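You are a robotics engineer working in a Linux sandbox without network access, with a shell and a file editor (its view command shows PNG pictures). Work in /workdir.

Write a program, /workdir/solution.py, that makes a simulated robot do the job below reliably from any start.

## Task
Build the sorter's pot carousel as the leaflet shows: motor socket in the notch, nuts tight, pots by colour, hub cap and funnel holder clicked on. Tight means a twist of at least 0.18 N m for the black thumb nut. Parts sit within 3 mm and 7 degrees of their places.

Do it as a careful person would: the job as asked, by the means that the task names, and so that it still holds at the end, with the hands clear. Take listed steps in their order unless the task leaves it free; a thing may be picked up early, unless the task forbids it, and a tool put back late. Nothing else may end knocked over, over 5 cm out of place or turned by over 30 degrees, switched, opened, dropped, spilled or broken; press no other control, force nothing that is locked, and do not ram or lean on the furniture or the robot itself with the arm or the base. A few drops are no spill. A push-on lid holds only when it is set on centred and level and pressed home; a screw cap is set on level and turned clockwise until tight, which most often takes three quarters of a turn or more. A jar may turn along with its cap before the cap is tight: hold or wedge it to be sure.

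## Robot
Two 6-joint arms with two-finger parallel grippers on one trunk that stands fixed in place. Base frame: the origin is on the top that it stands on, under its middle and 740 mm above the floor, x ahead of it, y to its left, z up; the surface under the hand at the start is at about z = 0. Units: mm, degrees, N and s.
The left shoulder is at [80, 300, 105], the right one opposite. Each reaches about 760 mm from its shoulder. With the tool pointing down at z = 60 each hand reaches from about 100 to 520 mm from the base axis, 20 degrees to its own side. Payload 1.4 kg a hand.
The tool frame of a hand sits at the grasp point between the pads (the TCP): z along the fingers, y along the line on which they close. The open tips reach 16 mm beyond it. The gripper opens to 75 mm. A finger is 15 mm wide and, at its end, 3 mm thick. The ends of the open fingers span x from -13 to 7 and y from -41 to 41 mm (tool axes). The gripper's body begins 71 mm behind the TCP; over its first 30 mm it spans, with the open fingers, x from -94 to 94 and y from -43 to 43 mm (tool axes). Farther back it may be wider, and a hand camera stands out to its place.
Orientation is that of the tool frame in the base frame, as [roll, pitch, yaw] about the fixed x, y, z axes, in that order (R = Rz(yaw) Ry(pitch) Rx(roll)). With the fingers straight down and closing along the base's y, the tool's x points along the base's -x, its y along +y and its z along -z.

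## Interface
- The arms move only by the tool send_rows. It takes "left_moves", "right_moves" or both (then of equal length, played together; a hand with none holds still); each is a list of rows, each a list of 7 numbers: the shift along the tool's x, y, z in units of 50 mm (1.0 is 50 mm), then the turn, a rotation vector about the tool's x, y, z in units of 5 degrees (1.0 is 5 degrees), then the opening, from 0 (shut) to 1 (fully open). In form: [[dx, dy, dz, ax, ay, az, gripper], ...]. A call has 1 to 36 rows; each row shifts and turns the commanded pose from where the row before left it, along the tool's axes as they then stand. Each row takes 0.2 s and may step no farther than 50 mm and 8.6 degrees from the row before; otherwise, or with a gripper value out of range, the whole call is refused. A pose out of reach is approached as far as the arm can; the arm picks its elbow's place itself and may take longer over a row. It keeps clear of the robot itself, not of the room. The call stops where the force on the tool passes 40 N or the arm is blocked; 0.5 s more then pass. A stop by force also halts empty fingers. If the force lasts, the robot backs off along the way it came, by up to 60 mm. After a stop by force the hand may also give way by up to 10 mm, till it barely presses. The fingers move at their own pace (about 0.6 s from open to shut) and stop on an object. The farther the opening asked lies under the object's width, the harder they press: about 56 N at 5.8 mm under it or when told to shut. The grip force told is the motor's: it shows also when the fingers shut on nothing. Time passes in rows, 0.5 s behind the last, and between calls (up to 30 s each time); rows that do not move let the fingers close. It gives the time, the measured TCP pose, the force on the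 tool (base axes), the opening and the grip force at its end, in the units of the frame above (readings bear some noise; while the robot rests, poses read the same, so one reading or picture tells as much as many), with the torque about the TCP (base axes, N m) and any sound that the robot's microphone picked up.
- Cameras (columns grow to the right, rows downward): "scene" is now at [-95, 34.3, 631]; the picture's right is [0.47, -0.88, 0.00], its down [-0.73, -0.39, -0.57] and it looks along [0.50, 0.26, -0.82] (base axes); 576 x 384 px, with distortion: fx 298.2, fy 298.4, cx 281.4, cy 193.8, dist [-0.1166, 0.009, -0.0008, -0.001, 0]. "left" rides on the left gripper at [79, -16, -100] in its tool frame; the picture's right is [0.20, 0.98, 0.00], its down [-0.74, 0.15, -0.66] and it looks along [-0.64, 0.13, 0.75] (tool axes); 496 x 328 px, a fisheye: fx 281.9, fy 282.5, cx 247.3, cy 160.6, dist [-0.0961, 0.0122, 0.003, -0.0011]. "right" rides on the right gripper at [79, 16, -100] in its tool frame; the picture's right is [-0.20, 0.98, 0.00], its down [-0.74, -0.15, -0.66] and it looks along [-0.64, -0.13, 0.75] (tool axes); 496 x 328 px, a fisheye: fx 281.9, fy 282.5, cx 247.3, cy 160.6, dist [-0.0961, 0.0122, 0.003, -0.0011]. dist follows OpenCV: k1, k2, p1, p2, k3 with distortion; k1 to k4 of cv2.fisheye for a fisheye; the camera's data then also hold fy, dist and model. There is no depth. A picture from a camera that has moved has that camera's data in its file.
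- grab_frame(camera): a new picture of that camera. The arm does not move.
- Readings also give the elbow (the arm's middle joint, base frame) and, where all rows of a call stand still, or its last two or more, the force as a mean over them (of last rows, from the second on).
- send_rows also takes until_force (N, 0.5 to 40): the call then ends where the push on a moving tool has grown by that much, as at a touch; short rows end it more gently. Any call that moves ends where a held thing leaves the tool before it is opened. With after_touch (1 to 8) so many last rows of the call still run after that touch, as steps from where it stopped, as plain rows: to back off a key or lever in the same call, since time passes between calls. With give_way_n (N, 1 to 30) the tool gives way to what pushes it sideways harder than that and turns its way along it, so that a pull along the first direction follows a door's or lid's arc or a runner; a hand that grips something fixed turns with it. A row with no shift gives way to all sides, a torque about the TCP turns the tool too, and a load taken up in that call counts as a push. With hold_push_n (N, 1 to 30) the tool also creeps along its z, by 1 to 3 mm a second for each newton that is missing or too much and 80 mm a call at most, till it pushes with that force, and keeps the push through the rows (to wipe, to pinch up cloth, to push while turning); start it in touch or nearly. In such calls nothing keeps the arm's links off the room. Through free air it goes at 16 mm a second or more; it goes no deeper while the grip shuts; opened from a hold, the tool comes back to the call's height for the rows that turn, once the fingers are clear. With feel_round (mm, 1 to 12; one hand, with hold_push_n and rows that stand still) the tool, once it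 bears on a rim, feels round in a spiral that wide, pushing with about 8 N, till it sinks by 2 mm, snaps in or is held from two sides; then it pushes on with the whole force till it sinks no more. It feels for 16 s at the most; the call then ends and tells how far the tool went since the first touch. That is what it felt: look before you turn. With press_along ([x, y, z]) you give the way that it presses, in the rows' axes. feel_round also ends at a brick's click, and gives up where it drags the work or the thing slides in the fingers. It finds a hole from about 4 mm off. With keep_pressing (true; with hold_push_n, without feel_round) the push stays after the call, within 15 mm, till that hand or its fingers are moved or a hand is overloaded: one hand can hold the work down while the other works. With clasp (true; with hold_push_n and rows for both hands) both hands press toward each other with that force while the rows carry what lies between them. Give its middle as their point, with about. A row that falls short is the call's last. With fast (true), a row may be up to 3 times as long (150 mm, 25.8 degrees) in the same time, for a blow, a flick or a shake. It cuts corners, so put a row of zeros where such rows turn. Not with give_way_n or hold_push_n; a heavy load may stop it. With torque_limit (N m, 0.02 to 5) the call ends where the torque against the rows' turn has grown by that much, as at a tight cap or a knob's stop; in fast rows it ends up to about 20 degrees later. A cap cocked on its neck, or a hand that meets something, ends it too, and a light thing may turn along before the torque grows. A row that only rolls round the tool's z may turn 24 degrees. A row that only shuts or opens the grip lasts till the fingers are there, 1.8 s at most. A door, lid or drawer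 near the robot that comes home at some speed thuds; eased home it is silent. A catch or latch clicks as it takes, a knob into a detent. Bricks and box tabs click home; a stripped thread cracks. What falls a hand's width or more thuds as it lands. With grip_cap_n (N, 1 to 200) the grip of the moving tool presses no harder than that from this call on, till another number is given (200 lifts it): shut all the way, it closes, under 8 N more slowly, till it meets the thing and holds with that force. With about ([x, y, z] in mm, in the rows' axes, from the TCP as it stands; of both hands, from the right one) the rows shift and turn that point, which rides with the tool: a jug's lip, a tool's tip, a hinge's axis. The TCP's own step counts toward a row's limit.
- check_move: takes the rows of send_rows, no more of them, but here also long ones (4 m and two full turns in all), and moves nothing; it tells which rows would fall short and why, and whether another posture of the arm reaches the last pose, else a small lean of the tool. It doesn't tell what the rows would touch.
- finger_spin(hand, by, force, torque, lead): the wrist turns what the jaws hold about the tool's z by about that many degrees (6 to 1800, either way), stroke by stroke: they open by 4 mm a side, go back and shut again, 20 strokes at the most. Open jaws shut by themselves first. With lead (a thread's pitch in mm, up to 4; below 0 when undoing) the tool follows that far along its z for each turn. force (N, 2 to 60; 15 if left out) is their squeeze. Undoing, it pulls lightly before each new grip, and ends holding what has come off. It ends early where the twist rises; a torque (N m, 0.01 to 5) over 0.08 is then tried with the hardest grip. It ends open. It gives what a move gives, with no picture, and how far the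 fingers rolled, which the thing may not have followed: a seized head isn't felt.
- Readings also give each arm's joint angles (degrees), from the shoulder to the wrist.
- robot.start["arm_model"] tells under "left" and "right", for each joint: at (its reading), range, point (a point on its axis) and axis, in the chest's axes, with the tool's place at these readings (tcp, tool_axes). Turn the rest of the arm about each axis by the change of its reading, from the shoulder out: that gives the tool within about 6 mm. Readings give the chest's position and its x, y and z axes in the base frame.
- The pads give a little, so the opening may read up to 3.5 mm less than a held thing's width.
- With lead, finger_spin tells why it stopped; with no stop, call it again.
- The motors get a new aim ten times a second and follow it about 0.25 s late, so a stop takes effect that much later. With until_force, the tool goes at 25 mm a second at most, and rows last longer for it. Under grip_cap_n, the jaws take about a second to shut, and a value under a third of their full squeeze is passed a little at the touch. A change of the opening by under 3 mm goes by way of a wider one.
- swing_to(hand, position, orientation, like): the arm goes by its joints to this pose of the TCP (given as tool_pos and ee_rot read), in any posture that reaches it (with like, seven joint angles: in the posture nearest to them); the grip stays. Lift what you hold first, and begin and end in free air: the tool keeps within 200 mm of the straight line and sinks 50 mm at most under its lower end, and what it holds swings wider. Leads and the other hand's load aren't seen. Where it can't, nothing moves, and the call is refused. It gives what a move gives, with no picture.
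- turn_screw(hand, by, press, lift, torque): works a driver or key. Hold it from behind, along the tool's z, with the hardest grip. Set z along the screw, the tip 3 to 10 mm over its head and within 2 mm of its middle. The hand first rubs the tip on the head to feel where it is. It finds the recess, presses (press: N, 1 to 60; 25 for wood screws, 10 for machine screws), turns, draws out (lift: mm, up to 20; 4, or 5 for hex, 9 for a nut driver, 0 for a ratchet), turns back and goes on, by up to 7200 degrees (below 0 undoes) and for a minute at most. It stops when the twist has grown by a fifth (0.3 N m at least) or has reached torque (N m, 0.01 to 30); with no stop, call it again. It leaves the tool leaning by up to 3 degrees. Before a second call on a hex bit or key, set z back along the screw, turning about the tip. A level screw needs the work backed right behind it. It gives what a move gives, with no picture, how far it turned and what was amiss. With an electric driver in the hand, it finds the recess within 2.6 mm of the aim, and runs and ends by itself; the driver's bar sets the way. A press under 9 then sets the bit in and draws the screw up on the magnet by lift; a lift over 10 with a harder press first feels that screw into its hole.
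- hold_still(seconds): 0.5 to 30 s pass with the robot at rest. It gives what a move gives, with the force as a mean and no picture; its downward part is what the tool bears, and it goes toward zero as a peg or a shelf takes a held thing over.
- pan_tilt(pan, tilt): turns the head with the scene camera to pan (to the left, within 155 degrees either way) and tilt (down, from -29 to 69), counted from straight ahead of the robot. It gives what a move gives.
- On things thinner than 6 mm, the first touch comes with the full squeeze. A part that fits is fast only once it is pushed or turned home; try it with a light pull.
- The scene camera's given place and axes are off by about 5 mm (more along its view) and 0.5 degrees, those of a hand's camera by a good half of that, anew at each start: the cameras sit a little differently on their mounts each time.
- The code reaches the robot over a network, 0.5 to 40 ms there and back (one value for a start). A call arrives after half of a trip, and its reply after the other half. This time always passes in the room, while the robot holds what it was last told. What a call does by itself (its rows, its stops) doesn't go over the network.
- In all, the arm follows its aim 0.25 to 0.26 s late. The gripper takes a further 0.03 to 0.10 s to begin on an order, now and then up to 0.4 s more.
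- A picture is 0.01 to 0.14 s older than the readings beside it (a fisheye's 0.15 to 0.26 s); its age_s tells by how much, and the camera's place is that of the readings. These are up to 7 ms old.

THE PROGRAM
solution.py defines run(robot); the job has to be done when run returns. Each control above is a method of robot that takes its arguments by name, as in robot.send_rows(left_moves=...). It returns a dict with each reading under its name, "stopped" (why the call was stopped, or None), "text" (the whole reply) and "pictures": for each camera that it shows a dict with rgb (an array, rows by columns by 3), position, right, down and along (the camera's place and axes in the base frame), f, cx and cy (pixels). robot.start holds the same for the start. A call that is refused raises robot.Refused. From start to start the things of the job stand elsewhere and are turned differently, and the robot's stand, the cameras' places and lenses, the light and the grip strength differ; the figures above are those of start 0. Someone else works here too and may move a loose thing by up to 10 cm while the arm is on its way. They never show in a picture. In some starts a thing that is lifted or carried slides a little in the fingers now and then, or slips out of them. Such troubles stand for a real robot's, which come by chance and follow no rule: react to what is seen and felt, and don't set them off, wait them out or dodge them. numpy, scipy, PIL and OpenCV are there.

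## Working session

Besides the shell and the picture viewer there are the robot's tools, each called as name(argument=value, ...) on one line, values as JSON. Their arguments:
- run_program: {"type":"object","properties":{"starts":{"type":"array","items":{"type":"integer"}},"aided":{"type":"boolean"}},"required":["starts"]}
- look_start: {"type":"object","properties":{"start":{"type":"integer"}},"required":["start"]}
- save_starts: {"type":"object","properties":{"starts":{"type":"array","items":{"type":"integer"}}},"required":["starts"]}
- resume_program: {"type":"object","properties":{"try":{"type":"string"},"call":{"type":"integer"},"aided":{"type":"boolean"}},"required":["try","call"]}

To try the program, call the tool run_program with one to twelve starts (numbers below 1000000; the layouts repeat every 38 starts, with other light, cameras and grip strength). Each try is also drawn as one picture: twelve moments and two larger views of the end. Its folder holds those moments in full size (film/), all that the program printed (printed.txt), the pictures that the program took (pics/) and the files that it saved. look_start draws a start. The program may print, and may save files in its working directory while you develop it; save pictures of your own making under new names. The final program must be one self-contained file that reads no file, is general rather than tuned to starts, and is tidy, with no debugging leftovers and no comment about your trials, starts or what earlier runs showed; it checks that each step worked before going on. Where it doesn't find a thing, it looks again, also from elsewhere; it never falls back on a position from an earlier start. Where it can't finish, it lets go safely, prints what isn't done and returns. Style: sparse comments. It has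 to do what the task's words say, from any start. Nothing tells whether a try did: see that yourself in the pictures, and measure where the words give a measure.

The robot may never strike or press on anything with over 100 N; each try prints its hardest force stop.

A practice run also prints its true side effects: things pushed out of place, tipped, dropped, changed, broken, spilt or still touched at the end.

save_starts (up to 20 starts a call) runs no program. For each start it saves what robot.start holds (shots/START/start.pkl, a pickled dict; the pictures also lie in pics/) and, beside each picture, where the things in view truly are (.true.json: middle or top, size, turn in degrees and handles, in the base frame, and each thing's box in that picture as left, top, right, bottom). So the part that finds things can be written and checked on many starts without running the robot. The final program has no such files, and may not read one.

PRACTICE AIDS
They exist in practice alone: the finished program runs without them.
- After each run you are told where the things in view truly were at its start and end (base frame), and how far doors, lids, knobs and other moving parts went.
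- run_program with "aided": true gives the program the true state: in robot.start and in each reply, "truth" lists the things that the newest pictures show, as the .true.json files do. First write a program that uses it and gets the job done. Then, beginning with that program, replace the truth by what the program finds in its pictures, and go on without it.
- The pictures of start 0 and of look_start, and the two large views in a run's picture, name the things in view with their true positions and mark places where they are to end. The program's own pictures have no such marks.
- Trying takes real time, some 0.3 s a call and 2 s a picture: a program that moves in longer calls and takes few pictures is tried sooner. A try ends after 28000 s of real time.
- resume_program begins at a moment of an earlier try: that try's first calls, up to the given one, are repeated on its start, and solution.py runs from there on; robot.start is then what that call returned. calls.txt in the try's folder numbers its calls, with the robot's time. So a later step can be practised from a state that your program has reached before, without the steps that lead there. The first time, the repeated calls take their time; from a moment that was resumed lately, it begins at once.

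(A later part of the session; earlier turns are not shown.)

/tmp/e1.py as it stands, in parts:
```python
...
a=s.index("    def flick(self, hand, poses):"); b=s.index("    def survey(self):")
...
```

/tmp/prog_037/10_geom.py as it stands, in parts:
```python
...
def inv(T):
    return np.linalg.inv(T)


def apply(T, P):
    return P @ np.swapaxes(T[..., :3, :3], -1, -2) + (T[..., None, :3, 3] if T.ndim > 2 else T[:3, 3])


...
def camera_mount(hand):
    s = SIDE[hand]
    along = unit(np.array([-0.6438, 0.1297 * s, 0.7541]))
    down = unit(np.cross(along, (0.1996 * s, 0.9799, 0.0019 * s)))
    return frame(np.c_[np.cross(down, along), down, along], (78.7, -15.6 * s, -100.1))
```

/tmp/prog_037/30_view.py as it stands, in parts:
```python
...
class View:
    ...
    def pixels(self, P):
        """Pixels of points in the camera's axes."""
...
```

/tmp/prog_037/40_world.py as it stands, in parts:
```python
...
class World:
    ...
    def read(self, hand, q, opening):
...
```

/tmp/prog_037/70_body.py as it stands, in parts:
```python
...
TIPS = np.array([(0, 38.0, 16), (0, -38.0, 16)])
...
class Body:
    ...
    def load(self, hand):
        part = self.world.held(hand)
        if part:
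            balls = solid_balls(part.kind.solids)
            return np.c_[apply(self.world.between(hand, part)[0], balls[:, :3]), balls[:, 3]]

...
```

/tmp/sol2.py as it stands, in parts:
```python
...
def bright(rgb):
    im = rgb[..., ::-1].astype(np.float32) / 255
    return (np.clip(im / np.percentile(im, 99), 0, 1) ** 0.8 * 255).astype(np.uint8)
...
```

```bash
cd /workdir; cat prog/80_job.py
```

```text
# ---------------------------------------------------------------- picking, placing and the whole job

UP = np.array([0, 0, 1.0])
SEARCH = [(0, 0)] * 2 + [p[:2] for r, n in ((0.8, 4), (1.6, 6)) for p in ring(r, 0, n=n)]
STUD_SEARCH = [(0, 1.0), (0, -1.0), (1.8, 0), (-1.8, 0)] + [p[:2] for p in ring(2.7, 0, n=8)[[1, 5, 3, 7, 0, 4, 2, 6]]]
PUSHES = {'cap': Grip((0, 0, 16), 0, -2), 'holder': Grip((0, 0, 20), 13, -2)}
STEP = 7.5


class Job(Body):
    def __init__(self, robot):
        super().__init__(robot)
        self.done, self.barred, self.stops = [], [], 0
        self.failures = (Trouble, robot.Refused, ValueError, IndexError, cv2.error)

    def approach(self, part, hand, grasp, opening):
        """Brings the open fingers round a part, with a look at each stage. Tells whether it stayed in its place."""
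        world = self.world
        self.park(OTHER[hand])
        self.arms[hand].opening = opening
        for back, rise in ((0, 75), (22, 0)):
            self.travel(hand, self.over(hand, world.pose(part) @ grasp, rise, back), settle=not rise)
            if part.parent is not None:
                self.see_assembly(hand, part)
            elif not self.sight(hand, part):
                return False
        room = Room(world, hand, [part])
        q = room.joints(world.pose(part) @ grasp)
        if part.parent is None and (slack(q) < 0.5 or np.min(room.clearance(q, opening)) < -2):
            return False
        for limit in (1.5, 2.5, 4):
            self.reach(hand, world.pose(part) @ grasp)
            self.look(hand, part)
            miss = norm(untwist(world.between(part, hand)[0] @ inv(grasp))[:3])
            self.trace('round', miss)
            if miss < limit:
                return True
        raise Trouble(f'the fingers do not get round the {part.name}')

    def see_assembly(self, hand, *wanted):
        """Looks at some parts and at the base, which must be in its place if it is in sight."""
        world, base = self.world, self.world.parts['base']
        scores = self.look(hand, base, *wanted)
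        built = [part for part in world.family(base) if part in scores]
        if max(scores[part] for part in built) < 0.6 and any(world.in_sight(self.view, part) for part in built):
            raise Lost(base)
        return scores

    def pick(self, part, hand, grip, grasp):
        world, arm = self.world, self.arms[hand]
        if not self.approach(part, hand, grasp, min(grip.width + SPREAD, 75)):
            return False
        arm.grip(0)
        self.trace('gripped', world.opening[hand], grip.width)
        if not -4.5 < world.opening[hand] - grip.width < 0.3:
            arm.grip(min(grip.width + SPREAD, 75))
            raise Trouble(f'the fingers missed the {part.name}')
        on_rim = sort_of(part) == 'nut' and norm(floor_at(world, self.middle(part))[1]) < 5
        if on_rim and not self.sweep(hand, 0, world.pose(hand) @ rz(np.array([5, 10, 15])), torque_limit=0.35):
            self.back_off(hand)
            raise Trouble(f"the {part.name} is wedged on a tray's rim")
        world.attach(part, hand)
        world.loosen(part, (0.7, 1.5, 0.5, 1.5, 1, 1.5))
        world.centre(part, hand, grip.point)
        self.lift(hand, LIFT)
        self.see_held(hand)
        return True

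    def lift(self, hand, rise):
        arm, room, tool = self.arms[hand], Room(self.world, hand), self.world.pose(hand)
        way = room.joints(shift(0, 0, np.linspace(0, rise, 2 + int(rise / 15))) @ tool)
        way = np.clip(arm.q + way[1:] - way[0], LOW + 2, HIGH - 2)
        if not arm.send(arm.glide(way[np.isfinite(way).all(1)], 0.5), rest=2):
            raise Trouble(f'the {hand} arm was stopped')

    def see_held(self, hand, scores=None):
        """Makes sure of how the held part sits, looking wider if it has slid."""
        part = self.world.held(hand)
        if not (scores or self.look(hand, part))[part]:
            self.trace('slid?')
            self.world.see(self.view, part, 2.5 * SLID)

    def seat(self, part):
        """The part that carries this one, and the place on it."""
        parts, name = self.world.parts, sort_of(part)
        host = parts[{'turntable': 'motor', 'cap': 'turntable', 'pot': 'turntable', 'funnel': 'holder'}.get(name, 'base')]
        seat = inv(SEATS.get(host.name, np.eye(4))) @ SEATS[part.name]
        if name == 'pot':
            seat = rz(-90 * np.round(heading(self.world.between(parts['base'], host)[0]) / 90)) @ seat
        return host, seat

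    def ease(self, hand, goals, rise):
        """The cost of setting the held part down at each of these poses."""
        room, part = Room(self.world, hand), self.world.held(hand)
        tool = goals @ inv(self.world.between(hand, part)[0])
        q = [room.joints(T) for T in (tool, shift(0, 0, rise) @ tool, tool @ shift(0, 0, -22))]
        cost = strain(q[0], 1) + 0.3 * strain(q[1], -4) + 0.1 * strain(q[2], -6)
        for k in range(3):
            ok = np.isfinite(cost)
            if ok.any():
                tips, rest = room.clearance(q[k][ok], min(self.world.opening[hand] + SPREAD, 75))
                cost[ok] += squeeze(np.maximum(tips, 0.3 + np.minimum(tips + 2.5, 0)), rest) * (0.3 if k else 1)
        return cost

    def best_turn(self, part, hand, goal, rise):
        """Of the yaws that look alike, the one that suits the arm best."""
        turns = np.arange(0, 360, 360 // (part.kind.turns or 72))
        cost = self.ease(hand, goal @ rz(turns), rise)
        if not np.isfinite(cost.min()):
            raise Trouble(f'the {part.name} cannot be set down as it is held')
        if sort_of(part) == 'nut':
            cost = cost + 0.2 * sum(np.minimum(np.roll(cost, k), 4) for k in range(1, 13))
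        return rz(turns[np.argmin(cost)])

    def set_down(self, part, hand, goal=None):
        """Puts the held part on the table: at the goal, or else wherever that is easiest."""
        world, arm = self.world, self.arms[hand]
        if goal is None:
            poses, _, extra = staging(world, Room(world, hand), part)
            cost = extra + self.ease(hand, poses, LIFT) + norm(poses[:, :3, 3] - world.pose(part)[:3, 3], axis=1) / 300
            goal = poses[np.argmin(cost)]
        goal = goal @ self.best_turn(part, hand, goal, LIFT)

        def tool(height):
            return shift(0, 0, height) @ goal @ inv(world.between(hand, part)[0])

        self.travel(hand, self.over(hand, tool(10), 30))
        self.see_held(hand)
        self.reach(hand, tool(6), 2.5)
        arm.send(arm.glide([world.joints(hand, tool(-3))], 0.15), rest=2)
        T, doubts = lie(world, part, shift(*world.pose(part)[:2, 3] - goal[:2, 3], 0) @ goal)
        world.put(part, T, doubts * (0.4, 0.4, 1, 1, 1, 0.4))
        self.back_off(hand)
        part.sure &= part.name != 'funnel'
        self.sight(hand, part)

    def back_off(self, hand):
        world, arm = self.world, self.arms[hand]
        arm.opening = min(world.opening[hand] + SPREAD, 75) if arm.opening == 0 else arm.opening
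        arm.send([arm.q + arm.sag(arm.q)], rest=4)
        arm.send(arm.glide([self.over(hand, world.pose(hand), 0, 22)], 0.4), rest=2)

    def aligned(self, part, hand, host, seat, height, aside=(0, 0)):
        """The tool pose that has the held part over its seat."""
        return self.world.pose(host) @ seat @ shift(*aside, height) @ inv(self.world.between(hand, part)[0])

    def misfit(self, part, hand, host, seat):
        """Looks how far the held part is from its seat."""
        self.see_held(hand, self.see_assembly(hand, part, host))
        return untwist(inv(seat) @ self.world.between(host, part)[0])

    def dip(self, hand, tool, depth):
        """Comes to rest just over a tool pose, then sinks softly by the shoulder alone, which keeps the aim."""
        arm, q = self.arms[hand], self.world.joints(hand, tool)
        nod = np.eye(6)[1] / jacobian(hand, q, fk(hand, q)[:3, 3])[2, 1]
        if not arm.settle([q + 5 * nod], 0.4, 0.5):
            raise Trouble(f'the {hand} arm was stopped')
        lead = np.eye(6)[1] * (0.15 + 0.08 * abs(gravity(hand, q, 0)[1]))
        arm.send([arm.aim - k * nod + lead for k in np.linspace(3, 5 + depth, 4)], rest=2)

    def insert(self, part, hand, host, seat):
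        """Lowers the held part through each place where it may catch, looking and trying aside until it passes."""
        job, gates = (part, hand, host, seat), GATES[sort_of(part)]
        for rise in (40, 8):
            self.travel(hand, self.over(hand, self.aligned(*job, gates[0] + 6), rise), settle=rise < 10)
            self.misfit(*job)
        if sort_of(part) == 'nut':
            return self.feel_stud(*job)
        depth = {'holder': 12, 'pot': 6.5}.get(sort_of(part), 8)
        for gate in gates:
            for aside in SEARCH:
                self.dip(hand, self.aligned(*job, gate, aside), depth)
                error = self.misfit(*job)
                self.trace('gate', gate, aside, error)
                if error[2] < gate - min(0.42 * depth, 3.3):
                    break
            else:
                raise Trouble(f'the {part.name} does not go in')
        arm, centred = self.arms[hand], norm(self.world.between(part, hand)[0][:2, 3]) < 25
        arm.send(arm.glide([self.world.joints(hand, self.aligned(*job, 0))], 0.2), rest=1)
        if sort_of(part) not in ('pot', 'funnel'):  # these sit off the middle of what carries them, which a push would tip
            self.press(hand, self.aligned(*job, 0), self.world.pose(host) @ seat, 28 if part.name in PUSHES and centred else 5)

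    def feel_stud(self, nut, hand, base, seat):
        """Sets the held nut on its stud with different aims, until the stud draws it to the same spot twice."""
        landings, centre, gate = [], np.zeros(2), GATES['nut'][0]
        for aside in STUD_SEARCH:
            aim = centre + aside
            self.dip(hand, self.aligned(nut, hand, base, seat, gate, aim), 7.5)
            spot = self.misfit(nut, hand, base, seat)[:3]
            self.trace('gate', gate, aim, spot, centre)
            if 1 < spot[2] < 8.5:
                # The height on the stud is known, so it tells the error along the line of sight.
                landings.append((aim, spot))
                eye = (inv(seat) @ self.world.between(base, self.world.cameras[hand])[0])[:3, 3]
                centre = eye[:2] / eye[2] * (np.median([other[2] for _, other in landings]) - 5.8)
                if norm(spot[:2] - centre) < 2 and any(norm(spot - other) < 0.55 and norm(aim - was) > 1.5 for was, other in landings):
                    return
        raise Trouble(f'the {nut.name} does not go on its stud')

    def press(self, hand, tool, T, most):
        """Bears down at the origin of T, ever harder up to a force or until something clicks."""
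        arm, q = self.arms[hand], self.world.joints(hand, tool)
        point = (fk(hand, q) @ inv(tool) @ T)[:3, 3]
        for force in np.linspace(0, most, 1 + int(np.ceil(most / 6)))[1:]:
            if self.world.sound == 'snap' and most > 6 or not arm.send(np.linspace(arm.aim, arm.pushing(q, point, -force * UP), 4)[1:], rest=2):
                break
            self.trace('press', force, arm.miss(q), self.world.sound)
        arm.send(np.linspace(arm.aim, arm.pushing(q, point, -UP), 4)[1:], rest=1)

    def push_home(self, part):
        """Clicks a part on that sits in its place, with the finger tips or, where they cannot get on top, in their grip."""
        world, push = self.world, PUSHES[part.name]
        grasps = Grasps(part, [push, *part.kind.grips[:2]])
        rooms = [Room(world, hand, [part], parked=True) for hand in world.hands]
        cost = np.array([grasps.costs(room, world.pose(part), 5, least=-3) for room in rooms])
        cost += [0 if grip is push else 8 for grip in grasps.grip]
        if not np.isfinite(cost.min()):
            raise Trouble(f'no hand can press the {part.name} home')
        h, k = np.unravel_index(np.argmin(cost), cost.shape)
        hand, tool = world.hands[h], grasps.pose[k]
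        if grasps.grip[k] is push:
            tool = shift(0, 0, 6 * abs(np.sin(np.radians(grasps.lean[k])))) @ tool
            self.approach(part, hand, tool, push.width + 3.0)
        else:
            self.approach(part, hand, tool, grasps.opening[k])
            self.arms[hand].grip(0)
        world.sound, seat = None, self.seat(part)[1]
        seat = seat @ rz(heading(inv(seat) @ world.between(part.parent, part)[0]))
        self.press(hand, world.pose(part.parent) @ seat @ shift(0, 0, -1) @ tool, world.pose(part) @ shift(*push.point), 28)
        if self.release(part, hand, part.parent, seat) > 0.8 and world.sound != 'snap':
            raise Trouble(f'the {part.name} does not click')

    def release(self, part, hand, host, seat):
        """Lets go and checks, in doubt also from elsewhere, that the part sits in its place. Gives its height over it."""
        world = self.world
        proud = GATES[part.name][0] - 7 if part.name in PUSHES and world.sound != 'snap' else 0
        high, askew, tip = (2.5, 3.6, 4) if sort_of(part) == 'pot' else (4.5 + proud, 6.5, 1.5)
        world.attach(part, host)
        world.loosen(part, (1, 1, 1.5 + proud / 2, tip, tip, 1.5))
        world.tie(host, part, seat, (2, 2, 2 + proud, 3, 3, 3))
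        self.back_off(hand)
        eyes = []
        for _ in range(3):
            if eyes:
                hand = self.behold(self.middle(part), lambda eye: np.minimum(norm(eye[:, None] - eyes, axis=2).min(1) / 40, 4), 70)
            seen = self.see_assembly(hand, part)[part]
            eyes.append(world.pose(world.cameras[hand])[:3, 3])
            error = untwist(inv(seat) @ world.between(host, part)[0])
            self.trace('released', seen, error)
            turn = abs(error[5]) if part.kind.turns else 0
            if seen and norm(error[:2]) < 3 and error[2] < high and max(norm(error[3:5]), turn) < askew:
                world.tie(host, part, seat, (0.6, 0.6, 0.2 + 2 * proud, 0.2, 0.2, 1.2))
                return error[2]
            world.loosen(part, (2, 2, 2, 4, 4, 4))
            world.loosen(world.parts['base'], (2, 2, 0.1, 0.1, 0.1, 2))
        world.attach(part, None)
        raise Trouble(f'the {part.name} does not sit in its place')

    def free_turns(self, nut, hand, tool):
        """Which of these tool poses round a nut, given from its seat, are clear at both ends of its thread."""
        room, free = Room(self.world, hand, [nut], parked=True), np.ones(len(tool), bool)
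        for height in (0, 6):
            q = room.joints(self.world.pose(self.world.parts['base']) @ SEATS[nut.name] @ shift(0, 0, height) @ tool)
            free &= np.isfinite(strain(q)) & (slack(q) > 5) & (np.abs(q[:, 4] - 90) < 55)
            for opening in (25, 37):
                if free.any():
                    tips, rest = room.clearance(q[free], opening)
                    free[free] = (tips > 1.5) & (rest > 5)
        return free

    def stroke(self, nut, hand):
        """The worth of the best clockwise stroke that a hand can make round a nut, and its tool poses from the seat."""
        best = (0.0, None)
        for lean in (0, 6, -6, 12, -12, 18, 24, 30, 36):
            tool = nut.kind.grips[0].pose(np.arange(360, 0, -STEP), lean)
            free = np.tile(self.free_turns(nut, hand, tool), 2)
            runs = [np.argmin(np.r_[free[k:k + 19], False]) for k in range(len(tool))]
            k = int(np.argmax(runs))
            worth = runs[k] * STEP / (1 + abs(lean) / 25)
            if runs[k] > 3 and worth > best[0]:
                best = worth, np.roll(tool, -k, 0)[:runs[k]]
        return best

    def sweep(self, hand, opening, poses, **options):
        """Sets the fingers, then goes through tool poses that lie a step apart."""
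        arm, way = self.arms[hand], np.array([self.world.joints(hand, T) for T in poses])
        lead = 0.8 * FRICTION * np.clip(np.diff([arm.q, *way], axis=0) / 0.2, -1, 1)
        first, arm.opening = [arm.aim] * (opening != arm.opening), opening
        return arm.send(first + [q + arm.sag(q) + d for q, d in zip(way, lead)], rest=1, **options)

    def start_nut(self, nut, hand):
        """Gives a nut that is held on its stud the first turn."""
        world, base = self.world, self.world.parts['base']
        now = inv(SEATS[nut.name]) @ world.between(base, nut)[0]
        tool = rz(heading(now) - STEP * np.arange(1, 13)) @ inv(world.between(hand, nut)[0])
        count = np.argmin(np.r_[self.free_turns(nut, hand, tool), False])
        if count:
            self.sweep(hand, 0, world.pose(base) @ SEATS[nut.name] @ shift(0, 0, now[2, 3] - 2) @ tool[:count])
        self.trace('started', count)

    def whirl(self, hand, poses, most):
        """Quick strokes through the poses and back, up to so many degrees. Gives the degrees, or 0 if it was stopped."""
        arm, span = self.arms[hand], (len(poses) - 1) * STEP
        way = np.array([self.world.joints(hand, T) for T in poses])
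        way = np.array([np.interp(np.linspace(0, span, 1 + len(way) // 2), STEP * np.arange(len(way)), q) for q in way.T]).T
        aims, lead = way + [arm.sag(q) for q in way], 0.8 * FRICTION * np.clip(np.gradient(way, axis=0) / 0.4, -1, 1)
        count = int(np.clip(most / span, 1, 17 // len(way)))
        rows, openings = [*aims + lead, *(aims - lead)[::-1]] * count, [37] + ([21.5] * len(way) + [37] * len(way)) * count
        return count * span * arm.send(rows, 1, openings[:len(rows)], fast=True, torque_limit=0.3)

    def tighten(self, nut):
        """Turns a nut down in strokes, quick ones first, until the twist stops the hand twice in a row."""
        world, base, seat = self.world, self.world.parts['base'], SEATS[nut.name]
        plans = {hand: self.stroke(nut, hand) for hand in world.hands}
        hand = max(plans, key=lambda h: plans[h][0] * (1.4 if h == self.view.camera else 1))
        arm, tool = self.arms[hand], plans[hand][1]
        if tool is None:
            raise Trouble(f'no hand can turn the {nut.name}')
        self.trace('stroke', hand, len(tool) * STEP, plans[hand][0])
        world.attach(nut, base, -heading(world.between(base, nut)[0]))
        self.approach(nut, hand, tool[0], 37)
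        stops = 0
        for count in range(45):
            height = max((inv(seat) @ world.between(base, nut)[0])[2, 3], 0)
            poses = world.pose(base) @ seat @ shift(0, 0, height - 0.3) @ tool
            if count % 4 == 3 and not arm.adrift:
                arm.swing(arm.aim)
            turned = self.whirl(hand, poses, (height - 0.5) * 360) if height > 0.8 and not arm.adrift else None
            if not turned:
                if arm.adrift:
                    self.sweep(hand, 37, poses[:self.nearest(hand, poses) + 1][::-1])
                    arm.swing(arm.aim)
                through = self.sweep(hand, 0, poses[1:], torque_limit=0.25)
                stopped, gripped = not through and 'torque' in str(arm.reply['stopped']), world.opening[hand]
                at = self.nearest(hand, poses)
                turned, stops = at * STEP, (stops + 1) * (stopped and height < 1)
                self.trace('turn', at, height, world.opening[hand], arm.reply[hand + '_ft_torque'])
                self.sweep(hand, 37, poses[:at + 1][::-1] if stops < 2 else poses[at:at + 1])
                if abs(gripped - 24.5) > 3.5:
                    raise Trouble(f'the fingers missed the {nut.name}')
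            world.put(nut, seat @ shift(0, 0, max(height - turned / 360, 0)), (0.1, 0.1, 0.3, 0.1, 0.1, 0.1), base)
            world.loosen(base, (1, 1, 0.02, 0.02, 0.02, 1))
            world.loosen(world.parts['plate'], (0.3, 0.3, 0.02, 0.02, 0.02, 0.3))
            if stops == 2:
                self.back_off(hand)
                self.see_assembly(hand, nut)
                self.trace('tight', untwist(inv(seat) @ world.between(base, nut)[0]))
                return
            if turned > 60 or stops or count % 3 == 0:
                self.see_assembly(hand, nut)
                self.trace('whirled', turned, height, untwist(inv(seat) @ world.between(base, nut)[0])[2], untwist(world.pose(base))[[0, 1, 5]], untwist(inv(tool[0]) @ world.between(nut, hand)[0]))
        raise Trouble(f'the {nut.name} does not get tight')

    def nearest(self, hand, poses):
        return int(np.argmin(norm(poses[:, :3, :3] - self.world.pose(hand)[:3, :3], axis=(1, 2))))

    def advance(self, part):
        """Takes the next step toward having a part mounted. Tells whether it is done."""
        world, base = self.world, self.world.parts['base']
        for thing in (base, part):
            if thing.T is None:
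                self.locate(thing)
        host, seat = self.seat(part)
        if part.parent is host:
            (self.tighten if sort_of(part) == 'nut' else self.push_home)(part)
            return True
        if part.parent not in SIDE:
            if not part.sure and part.name in ('motor', 'funnel'):
                self.inspect(part)
            hand, grip, grasp, stop = next_leg(world, part, world.pose(host) @ seat, self.barred, 5 * 2 ** self.stops)
            self.trace('leg', part.name, hand, stop is not None)
            self.barred.append((hand, world.pose(part) @ grasp))
            if not self.pick(part, hand, grip, grasp):
                self.barred.pop()
                return False
            if stop is not None:
                self.set_down(part, hand, stop)
                self.barred, self.stops = [], self.stops + 1
                return False
        hand = part.parent
        seat = seat @ self.best_turn(part, hand, world.pose(host) @ seat, GATES[sort_of(part)][0] + 6)
        if part.name in PUSHES:
            world.sound = None
        self.insert(part, hand, host, seat)
        if sort_of(part) == 'nut':
            self.start_nut(part, hand)
            seat = seat @ shift(0, 0, 5.5)
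        self.release(part, hand, host, seat)
        return sort_of(part) != 'nut' and (world.sound == 'snap' or part.name not in PUSHES)

    def recover(self, trouble):
        """Frees the hands after some trouble, and finds again what is lost."""
        world = self.world
        for hand in world.hands:
            part = world.held(hand)
            if part:
                self.lift(hand, 30)
                if not isinstance(trouble, Lost):
                    self.set_down(part, hand)
            elif np.min(Room(world, hand).clearance(self.arms[hand].q, self.spread(hand))) < 8:
                self.back_off(hand)
        if isinstance(trouble, Lost):
            hand = self.view.camera
            self.lift(hand, 50)
            self.look(hand)
            trouble.part.sure = False
            if not find(world, [self.view], trouble.part, self.middle(trouble.part)):
                self.locate(trouble.part)

    def mount(self, part):
        """Works on a part until it is mounted, or gives up with the last trouble."""
        trouble, troubles = None, []
        self.barred, self.stops, self.world.berth = [], 0, 0
        for _ in range(18):
            try:
                if trouble:
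                    self.recover(trouble)
                    if troubles.count(str(trouble)) == 2 and part.parent is None and part.T is not None:
                        self.inspect(part)
                    trouble = None
                if self.advance(part):
                    return
            except self.failures as error:
                self.trace('TROUBLE', error)
                trouble = error
                troubles.append(str(error))
                if troubles.count(str(error)) > (1 if 'nowhere' in str(error) else 4):
                    break
        raise Trouble(f'the {part.name} could not be mounted ({troubles[-1] if troubles else "it takes too many steps"})')

    def build(self):
        for hand, arm in self.arms.items():
            self.shake_off(hand)
            if hand in self.world.hands and self.world.pose(hand)[2, 3] < 170:
                arm.swing(arm.q + (0, -6, -10, -3, 0, 0))
        self.survey()
        for name in SEATS:
            self.mark(name)
            self.mount(self.world.parts[name])
            if self.world.sound == 'pop':
                self.mount(self.world.parts['holder' if 'holder' in self.done else 'cap'])
            self.done.append(name)
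        self.mark('end')

    def leave(self, hand):
        """Puts down what the hand still holds and takes it out of the way."""
        part = self.world.held(hand)
        try:
            if part:
                self.set_down(part, hand)
            self.park(hand)
        except self.failures as error:
            print(f'The {hand} hand is not parked: {error}.')


def run(robot):
    job = Job(robot)
    try:
        job.build()
    except job.failures as error:
        print(f'Stopped: {error}.')
    for hand in job.world.hands:
        job.leave(hand)
    missing = [name for name in SEATS if name not in job.done]
    print(f'Not done: {", ".join(missing)}.' if missing else 'The carousel is built.')
```

```bash
cd /workdir; cat tools/rp.py; cat dev/hooks.py; cat prog/60_arm.py; grep -n "HUES" -A14 prog/30_view.py | head -70
```

```text
_s=open('/workdir/tools/replay.py').read(); exec(_s.split("if __name__")[0]); exec('def ck'+_s.split("def ck")[1])
def crop(run,n,part,pt,R,size=400,draw=(),dots=True,after=True):
    w,v,d=load(run,n); b=w.parts[part]
    if after:
        for k in draw: w.see(v,w.parts[k])
    T=w.between(w.camera(v),b)[0]; C=apply(T,np.array(pt,float)); c=v.pixels(C); r=R*v.f[0]/norm(C); sc=size/(2*r)
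    M=np.float32([[sc,0,-(c[0]-r)*sc],[0,sc,-(c[1]-r)*sc]])
    im=cv2.warpAffine(bright(v.rgb),M,(size,size),flags=cv2.INTER_CUBIC)
    for k,col in zip(draw if dots else (),[(255,0,255),(0,255,0),(255,255,0),(0,255,255)]):
        p=w.parts[k];T=w.between(w.camera(v),p)[0]
        P,al,pa=v.outline(p.kind.shape,T,w.scene(v,[p]),600)
        for u in v.pixels(apply(T,P)): cv2.circle(im,tuple(((M@np.r_[u,1])*16).astype(int)),12,col,-1,cv2.LINE_AA,4)
    cv2.putText(im,f'{run[1]}:{n}',(5,20),0,.6,(255,255,0),2)
    return im
import traceback, builtins
_log = open('log.txt', 'w')
def print(*a, **k):
    k.pop('flush', 0); builtins.print(*a, **k, file=_log, flush=True)
LIMIT = 2100
class Spy:
    def __init__(s, robot): s.r, s.n, s.start, s.Refused, s.truth, s.last, s.raw, s.t = robot, 0, robot.start, robot.Refused, {}, None, None, 0
    def __getattr__(s, name):
        f = getattr(s.r, name)
        def call(**kw):
            s.n += 1; r = f(**kw); s.last = r; s.t = r.get('time', s.t)
            if s.t > LIMIT: raise TimeoutError('dev time guard')
            extra = [l for l in r['text'].split('\n') if not l.startswith(('left_', 'right_', 'time', 'chest', 'head pan', 'left joints allow', 'right joints allow')) and l.strip()]
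            extra = [l for l in extra if not l.startswith('stops so far')]
            if extra and name not in ('grab_frame', 'check_move'): print('   TEXT', s.n, name, ' | '.join(extra)[:200])
            if name == 'grab_frame': s.truth = true_poses(r.get('truth')); s.raw = r.get('truth')
            return r
        return call
def dump(job):
    w = job.world; nm = lambda p: p if p is None or isinstance(p, str) else ('@' + p.name)
    nodes = lambda d: {k: (n.T, nm(n.parent), n.sure) for k, n in d.items()}
    return dict(x=w.x.copy(), P=w.P.copy(), q=dict(w.q), opening=dict(w.opening), parts=nodes(w.parts), cameras=nodes(w.cameras), feet=nodes(w.feet), hands=list(w.hands),
                arms={h: (a.aim, a.bias, a.opening, a.adrift) for h, a in job.arms.items()}, fv=job.finger_views, n=job.robot.n, done=list(job.done), cam=job.view and job.view.camera)
def undump(w, d, job=None):
    w.x, w.P, w.q, w.opening, w.hands = d['x'].copy(), d['P'].copy(), dict(d['q']), dict(d['opening']), d.get('hands', list(SIDE))
    for g in ('parts', 'cameras', 'feet'):
        for k, (T, p, sure) in d[g].items():
            n = getattr(w, g)[k]; n.T, n.sure = T, sure; n.parent = w.parts[p[1:]] if p and p[0] == '@' else p
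    if job:
        for h, v in d['arms'].items(): a = job.arms[h]; a.aim, a.bias, a.opening, a.adrift = v
        job.finger_views = d['fv']; job.robot.n = d['n']; job.done = d['done']
    return w
def checkpoint(job, tag):
    pickle.dump(dump(job), open(f'ck{job.robot.n}.pkl', 'wb')); print(f'CK {job.robot.n} {tag}  t={job.robot.t:.0f} cpu={time.process_time():.0f} real={time.time() - T0:.0f}')
def _trace(job, *a):
    if a[0] == 'TROUBLE' and not isinstance(a[1], Trouble): print(traceback.format_exc()[-600:])
    print(f'[{job.robot.n}]', *[np.round(x, 2) if isinstance(x, (float, tuple)) else x for x in a], flush=True)
Body.trace, Body.mark, T0 = _trace, checkpoint, time.time()
_look, _find = Body.look, find
LAST = {}
def picture(job, camera):
    data = job.robot.grab_frame(camera=camera)['pictures'][camera]
    pickle.dump(dict(state={**dump(job), 'P': job.world.P.astype(np.float64)}, camera=camera, data=data, truth=job.robot.raw), open(f'v{job.robot.n}.pkl', 'wb'))
    LAST['job'] = job
    return job.world.view(camera, data)
def look(job, hand, *wanted, **k):
    seen = _look(job, hand, *wanted, **k); w = job.world
    print(f'  look {job.robot.n} {hand[0]}', ', '.join(f'{p.name.replace(" ", "")[:6].upper() if p in wanted else p.name.replace(" ", "")[:6]} {s:.2f}' for p, s in seen.items() if s or p in wanted))
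    cv2.imwrite(f'o{job.robot.n:03d}.jpg', overlay(w, job.view, 2, str(job.robot.n), [p for p in w.known() if seen.get(p) or p in wanted]))
    return seen
def find(world, views, part, *a, **k):
    r = _find(world, views, part, *a, **k)
    print('  find', part.name, views[0].camera, r and f'{apply(world.pose(part), part.kind.shape.middle).round()} yaw {heading(world.pose(part)):.0f} tilt {tilt(world.pose(part)):.0f}')
    return r
Body.picture, Body.look = picture, look
_settle = Arm.settle
def settle(arm, way, *a, **k):
    r = _settle(arm, way, *a, **k); m = arm.miss(way[-1])
    if norm(m) > 2: print('  settle miss', m.round(1), (arm.q - way[-1]).round(1))
    return r
Arm.settle = settle
def resume(robot, run, start, n):
    import glob
    f = f'/workdir/runs/{run:03d}_start{start}'
    job = Job(Spy(robot)); d = pickle.load(open((glob.glob(f'{f}/ck{n}.pkl') + glob.glob(f'{f}/v{n}.pkl'))[0], 'rb'))
    undump(job.world, d.get('state', d), job); job.view = type('V', (), dict(camera=d.get('state', d)['cam']))(); return job


# ---------------------------------------------------------------- moving a soft arm

STIFFNESS = np.radians([80, 80, 80, 10, 10, 10])
FRICTION = np.array([0.3, 0.5, 0.6, 0.5, 0.35, 0.5])
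ROCKING = (2.0, 2.0, -1.7, -1.7, 1.3, 1.3, -1.0, -1.0, 0.7, 0)


def take_readings(world, reply):
    for hand in SIDE:
        q = np.delete(reply[f'{hand}_joint angles'], 2)
        p = fk(hand, q)[:3, 3]
        J = jacobian(hand, q, p)[:3]
        finer = J.T @ np.linalg.solve(J @ J.T + 2 * np.eye(3), reply[f'{hand}_tool_pos'] - p)
        world.read(hand, q + finer, reply[f'{hand}_opening'])


class Arm:
    """Keeps track of the commanded joint angles (aim), and of how far they have to lead the read ones (sag)."""

    def __init__(self, robot, world, hand):
        self.robot, self.world, self.hand = robot, world, hand
        self.aim, self.bias, self.opening, self.adrift = self.q, np.zeros(6), 75.0, True
        self.reply = robot.start

    @property
    def q(self):
        return self.world.q[self.hand]

    def sag(self, q):
        part = self.world.held(self.hand)
        return self.bias - (gravity(self.hand, q, part.kind.mass if part else 0) - gravity(self.hand, q, 0)) / STIFFNESS

    def note(self, reply):
        self.reply = reply
        for sound in re.findall('snap|click|pop', ' '.join(re.findall('heard.*', reply['text']))):
            self.world.sound = 'pop' if sound == 'pop' else 'snap'
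        if 'would meet' in reply['text']:
            self.world.berth = min(self.world.berth + 8, 24)
        take_readings(self.world, reply)

    def send(self, aims, rest=0, openings=(), **options):
        """One row to each aim, or more where the step is long. Tells whether all rows ran."""
        rows, last, most = [], self.aim, 3.05 if options.get('fast') else 1
        for k, aim in enumerate(np.clip([*aims, *[aims[-1] if len(aims) else last] * rest], LOW + 0.3, HIGH - 0.3)):
            self.opening = openings[k] if k < len(openings) else self.opening
            step = untwist(inv(fk(self.hand, last)) @ fk(self.hand, aim))
            poses = fk(self.hand, np.linspace(last, aim, 2 + int(max(norm(step[:3]) / 46, norm(step[3:]) / 8) / most)))
            rows += [[*(untwist(D) / (50, 50, 50, 5, 5, 5)).tolist(), self.opening / 75] for D in inv(poses[:-1]) @ poses[1:]]
            last = aim
        for k in range(0, len(rows), 36):
            self.note(self.robot.send_rows(**{f'{self.hand}_moves': rows[k:k + 36]}, **options))
            through = not self.reply['stopped'] and 'short' not in self.reply['text']
            if not through:
                last, self.adrift = self.q + self.sag(self.q), True
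                break
        self.aim, part = last, self.world.held(self.hand)
        if part and self.world.opening[self.hand] < 12:
            self.world.attach(part, None)
            raise Lost(part)
        return through

    def glide(self, waypoints, pace=1.0):
        """Aims that take the joints through the waypoints, with a lead for sag and friction."""
        aims, last = [], self.q
        for q in waypoints:
            poses = fk(self.hand, np.linspace(last, q, 9))
            steps = np.array([untwist(D) for D in inv(poses[:-1]) @ poses[1:]])
            n = 1 + int(8 * max(norm(steps[:, :3], axis=1).max() / 30, norm(steps[:, 3:], axis=1).max() / 5.3) / pace)
            t, lead = np.linspace(0, 1, n + 1)[1:, None], 0.8 * FRICTION * np.clip((q - last) / 0.4, -1, 1)
            aims += [p + self.sag(p) + lead for p in last + (q - last) * (t - 0.07 * np.sin(2 * np.pi * t))]
            last = q
        return aims

    def miss(self, q):
        """The TCP's shift from where it is at these readings."""
        return fk(self.hand, self.q)[:3, 3] - fk(self.hand, q)[:3, 3]

    def settle(self, way, pace=1.0, tolerance=1.5, tries=3):
        """Goes along the waypoints, then rocks the joints ever less so that friction leaves them at the last one."""
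        aims, q = self.glide(way, pace), way[-1]
        for _ in range(tries):
            aims += [q + self.sag(q) + k * FRICTION * (1, 1, -1, 1, -1, 1) for k in ROCKING]
            if not self.send(aims, rest=1):
                return False
            aims, lag = [], np.clip(q - self.q, -1, 1)
            self.bias = np.clip(self.bias + lag * np.where(np.abs(lag) > 0.3, 0.8, 0.4), -2, 2)
            if norm(self.miss(q) * (1, 1, 0.5)) < tolerance:
                break
        return True

    def pushing(self, q, point, force, torque=(0, 0, 0)):
        """The aim that makes a point of the tool bear on something with this force and torque at the readings q."""
        J = jacobian(self.hand, q, point)
        return q + self.sag(q) + (np.degrees(J[:3]).T @ force / 1000 + J[3:].T @ torque) / STIFFNESS

    def grip(self, opening):
        self.opening = opening
        return self.send([], rest=2)

    def swing(self, aim):
        """Sets the aim outright, which makes it known again."""
        T = fk(self.hand, aim)
        try:
            self.note(self.robot.swing_to(hand=self.hand, position=T[:3, 3].tolist(), like=np.insert(aim, 2, 0).tolist(),
                                          orientation=Rotation.from_matrix(T[:3, :3]).as_euler('xyz', degrees=True).tolist()))
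        except self.robot.Refused:
            return False
        self.adrift = bool(self.reply['stopped'])
        self.aim = self.q + self.sag(self.q) if self.adrift else aim
        return not self.adrift
5:HUES = {'teal': (178, 22, 0.15, 0.4), 'orange': (20, 12, 0.45, 0.75), 'red': (357, 16, 0.35, 0.65), 'yellow': (47, 12, 0.45, 0.75),
6-        'green': (125, 30, 0.2, 0.5), 'blue': (222, 18, 0.4, 0.7), 'brass': (44, 14, 0.2, 0.85), 'red edge': (354, 26, 0.35, 0.65)}
7-
8-
9-def sample(image, uv):
10-    flat = uv.reshape(-1, 1, 2) if uv.ndim == 2 else uv.reshape(-1, uv.shape[-2], 2)
11-    if flat.size == 0:
12-        return np.zeros(uv.shape[:-1] + image.shape[2:])
13-    out = cv2.remap(image, flat.astype(np.float32), None, cv2.INTER_LINEAR, borderMode=cv2.BORDER_REPLICATE)
14-    return out.reshape(uv.shape[:-1] + image.shape[2:])
15-
16-
17-def cast(scene, rays):
18-    """Distance, paint, normal and number of the first shape that each ray meets; all in the camera's axes."""
19-    dist, normal = np.full(len(rays), 1e4), np.zeros((len(rays), 3))
--
81:            if paint in HUES:
82:                hue, width, pale, full = HUES[paint]
83-                if paint == 'teal':  # it looks greener in the shade
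84-                    h = h + ramp(v, 0.4, 0.2) * np.clip(170 - h, 0, 22)
85-                key = ramp(np.abs(wrap(h - hue)), 1.3 * width, 0.7 * width) * ramp(s, pale, full)
86-            elif paint == 'black':
87-                r, g, b = np.moveaxis(self.img, 2, 0)
88-                light = np.maximum(r, g)
89-                around = np.clip(1.15 * cv2.morphologyEx(light, cv2.MORPH_CLOSE, np.ones((61, 61))), 0.3, 1)
90-                key = ramp(light / around, 0.66, 0.3) * ramp(r - b, 0.2, 0.1) * ramp(np.maximum(g - r, (b - r) / 2), 0.24, 0.15)
91-                if self.fisheye:  # from close by, a glossy top may mirror the sky
92-                    key = np.maximum(key, ramp(np.abs(h - 213), 10, 6) * ramp(s, 0.3, 0.45))
93-            elif paint == 'dark':
94-                key = ramp(v, 0.85, 0.25)
95-            self.keys[paint] = None if key is None else key.astype(np.float32)
96-        return self.keys[paint]
```

```bash
cd /workdir; export OMP_NUM_THREADS=1 OPENBLAS_NUM_THREADS=1; grep -h "hooked" runs/037_start177/log.txt | tr '\n' ' '; echo; cat > /tmp/h1.py <<'E'
exec(open('/workdir/tools/rp.py').read())
import glob
ims=[]
for run,ns in (((37,177),(1,6,12,20,26)),((37,154),(1,10,30,50,60)),((37,182),(1,10,30,50,62))):
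    fs=sorted(int(f.split('/v')[-1][:-4]) for f in glob.glob(f'/workdir/runs/037_start{run[1]}/v*.pkl'))
    for n in ns:
        n=min(fs,key=lambda k:abs(k-n))
        w,v,d=load(run,n)
        im=bright(v.rgb).copy()
        if v.camera!='scene':
            for u in v.pixels(apply(inv(camera_mount(v.camera)),TIPS)): cv2.circle(im,tuple(u.astype(int)),18,(255,0,255),1)
        im=cv2.resize(im,(372,246)); cv2.putText(im,f'{run[1]}:{n}',(5,20),0,.6,(255,255,0),2); ims.append(im)
cv2.imwrite('/workdir/view/a.png',np.vstack([np.hstack(ims[k:k+5]) for k in (0,5,10)])[...,::-1])
E
python3 /tmp/h1.py; sed -n '/CK.*second nut/,$p' runs/037_start182/log.txt | cut -c1-170 | head -90
```

```text
[6] hooked [0.82 0.  ] 1 [8] hooked [0.62 0.  ] 14 [10] hooked [0.53 0.  ] 22 [12] hooked [0.29 0.  ] 24 [14] hooked [0.19 0.  ] 22 [16] hooked [0.19 0.  ] 18 [18] hooked [0.17 0.  ] 14 [20] hooked [0.14 0.  ] 26 [22] hooked [0.17 0.  ] 16 [24] hooked [0.12 0.  ] 24 [26] hooked [0.08 0.  ] 22 
CK 259 second nut  t=612 cpu=61 real=2473
[259] leg second nut right True
  look 263 r SECOND 0.82
  settle miss [ 0.1 -3.7 -0.9] [-0.2 -0.3  0.9 -0.3  0.3 -0.3]
  look 265 r SECOND 0.63
  find second nut right [301. -64.  11.] yaw -2 tilt 2
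  look 268 r SECOND 0.00, funnel 0.76
[268] round 0.99
[269] gripped 24.3 25.5
  look 271 r SECOND 0.76
  look 273 r SECOND 0.76
  settle miss [-0.4 -0.  -2.1] [ 0.   0.4  0.  -0.1 -0.1  0.2]
  look 278 r SECOND 0.81
[278] leg second nut left False
  look 282 l SECOND 0.96
  settle miss [-2.1  1.1 -1.5] [ 0.4  0.   0.4 -0.1  0.2  0.2]
  look 284 l SECOND 0.92
  settle miss [-1.2 -4.4  6.3] [ 0.1 -0.9 -0.3 -0.2 -0.7 -0.1]
  look 288 l SECOND 0.88
[288] round 9.13
  settle miss [-1.8 -5.1  6.5] [ 0.2 -0.9 -0.4 -0.2 -0.8 -0.1]
  look 292 l SECOND 0.86
[292] round 9.21
  settle miss [-2.3 -4.7  6.5] [ 0.2 -1.  -0.2 -0.3 -1.  -0.1]
  look 296 l SECOND 0.87
[296] round 9.31
[296] TROUBLE the fingers do not get round the second nut
[298] leg second nut left False
  look 300 l SECOND 0.95
  settle miss [  2.1  15.2 -10.9] [-0.6  1.1  1.2  1.4  1.7  0.7]
  look 302 l SECOND 0.88
  settle miss [-2.2  4.1 -2.7] [ 0.1  0.2  0.5  0.4  0.1 -0. ]
  look 306 l SECOND 0.00
[306] round 5.45
  settle miss [ 2.7 -3.2 -2.3] [-0.   0.1  0.3 -1.3  0.4  0.2]
  look 310 l SECOND 0.00
[310] round 5.14
  settle miss [-0.6  1.8 -1.7] [ 0.1  0.4 -0.1  0.4  0.2  0.1]
  look 314 l SECOND 0.00
[314] round 2.59
[315] gripped 13.7 25.5
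[316] TROUBLE the fingers missed the second nut
[318] leg second nut left False
  look 320 l SECOND 0.00
  find second nut left False
[320] TROUBLE the second nut is not where it was
  look 322 l 
  find second nut left False
  find second nut scene False
  find second nut scene [453. -22.  11.] yaw 0 tilt 0
[329] TROUBLE no grasp brings the second nut to its place
[329] TROUBLE no grasp brings the second nut to its place
  look 331 r holder 0.90, funnel 0.69, SECOND 0.00
  find second nut right False
[331] TROUBLE no grasp brings the second nut to its place
[331] TROUBLE no grasp brings the second nut to its place
[331] TROUBLE no grasp brings the second nut to its place
Stopped: the second nut could not be mounted (no grasp brings the second nut to its place).
Not done: second nut, turntable, cap, blue pot, green pot, yellow pot, red pot, holder, funnel.
FINAL moto [0,0,0] t0 y0; plat [0,-1,0] t0 y0; turn [-4,-365,-84] t0 y13; yell [-6,-279,-88] t0; gree [221,-402,-88] t0; funn [-397,270,-146] t180; firs [0,0,0] t0; firs 
```

View /workdir/view/a.png

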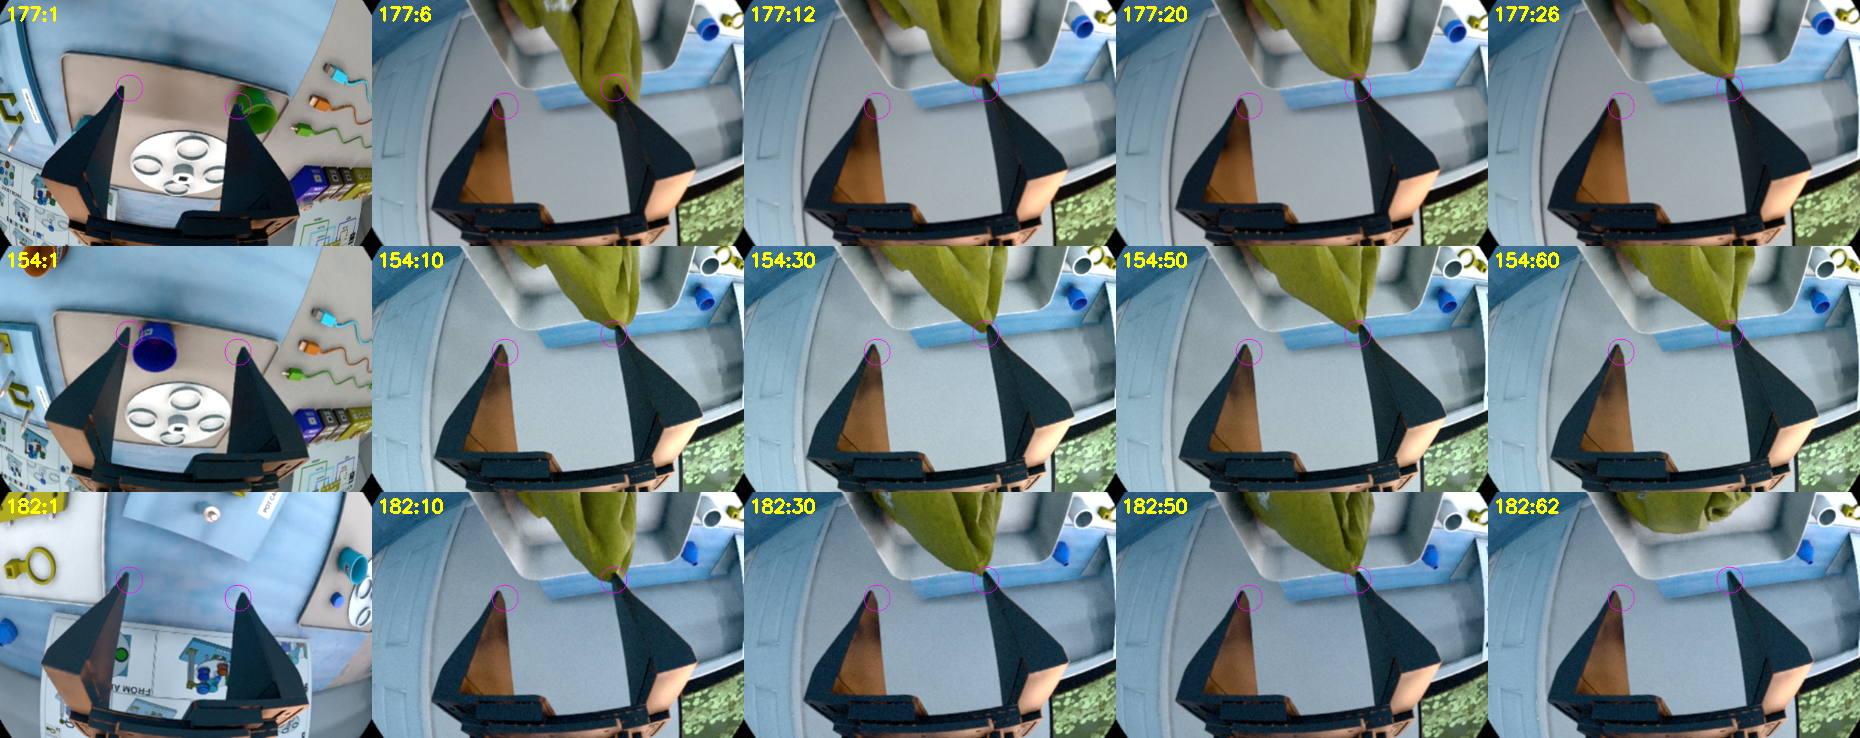

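```bash
cd /workdir; python3 - <<'E'
import cv2,numpy as np
ims=[cv2.resize(cv2.imread(f'runs/037_start182/o{n:03d}.jpg'),(620,410)) for n in (278,284,288,300,302,306,314,320,331)]
cv2.imwrite('view/b.png',np.vstack([np.hstack(ims[k:k+3]) for k in (0,3,6)]))
E
```

```text
(no output)
```

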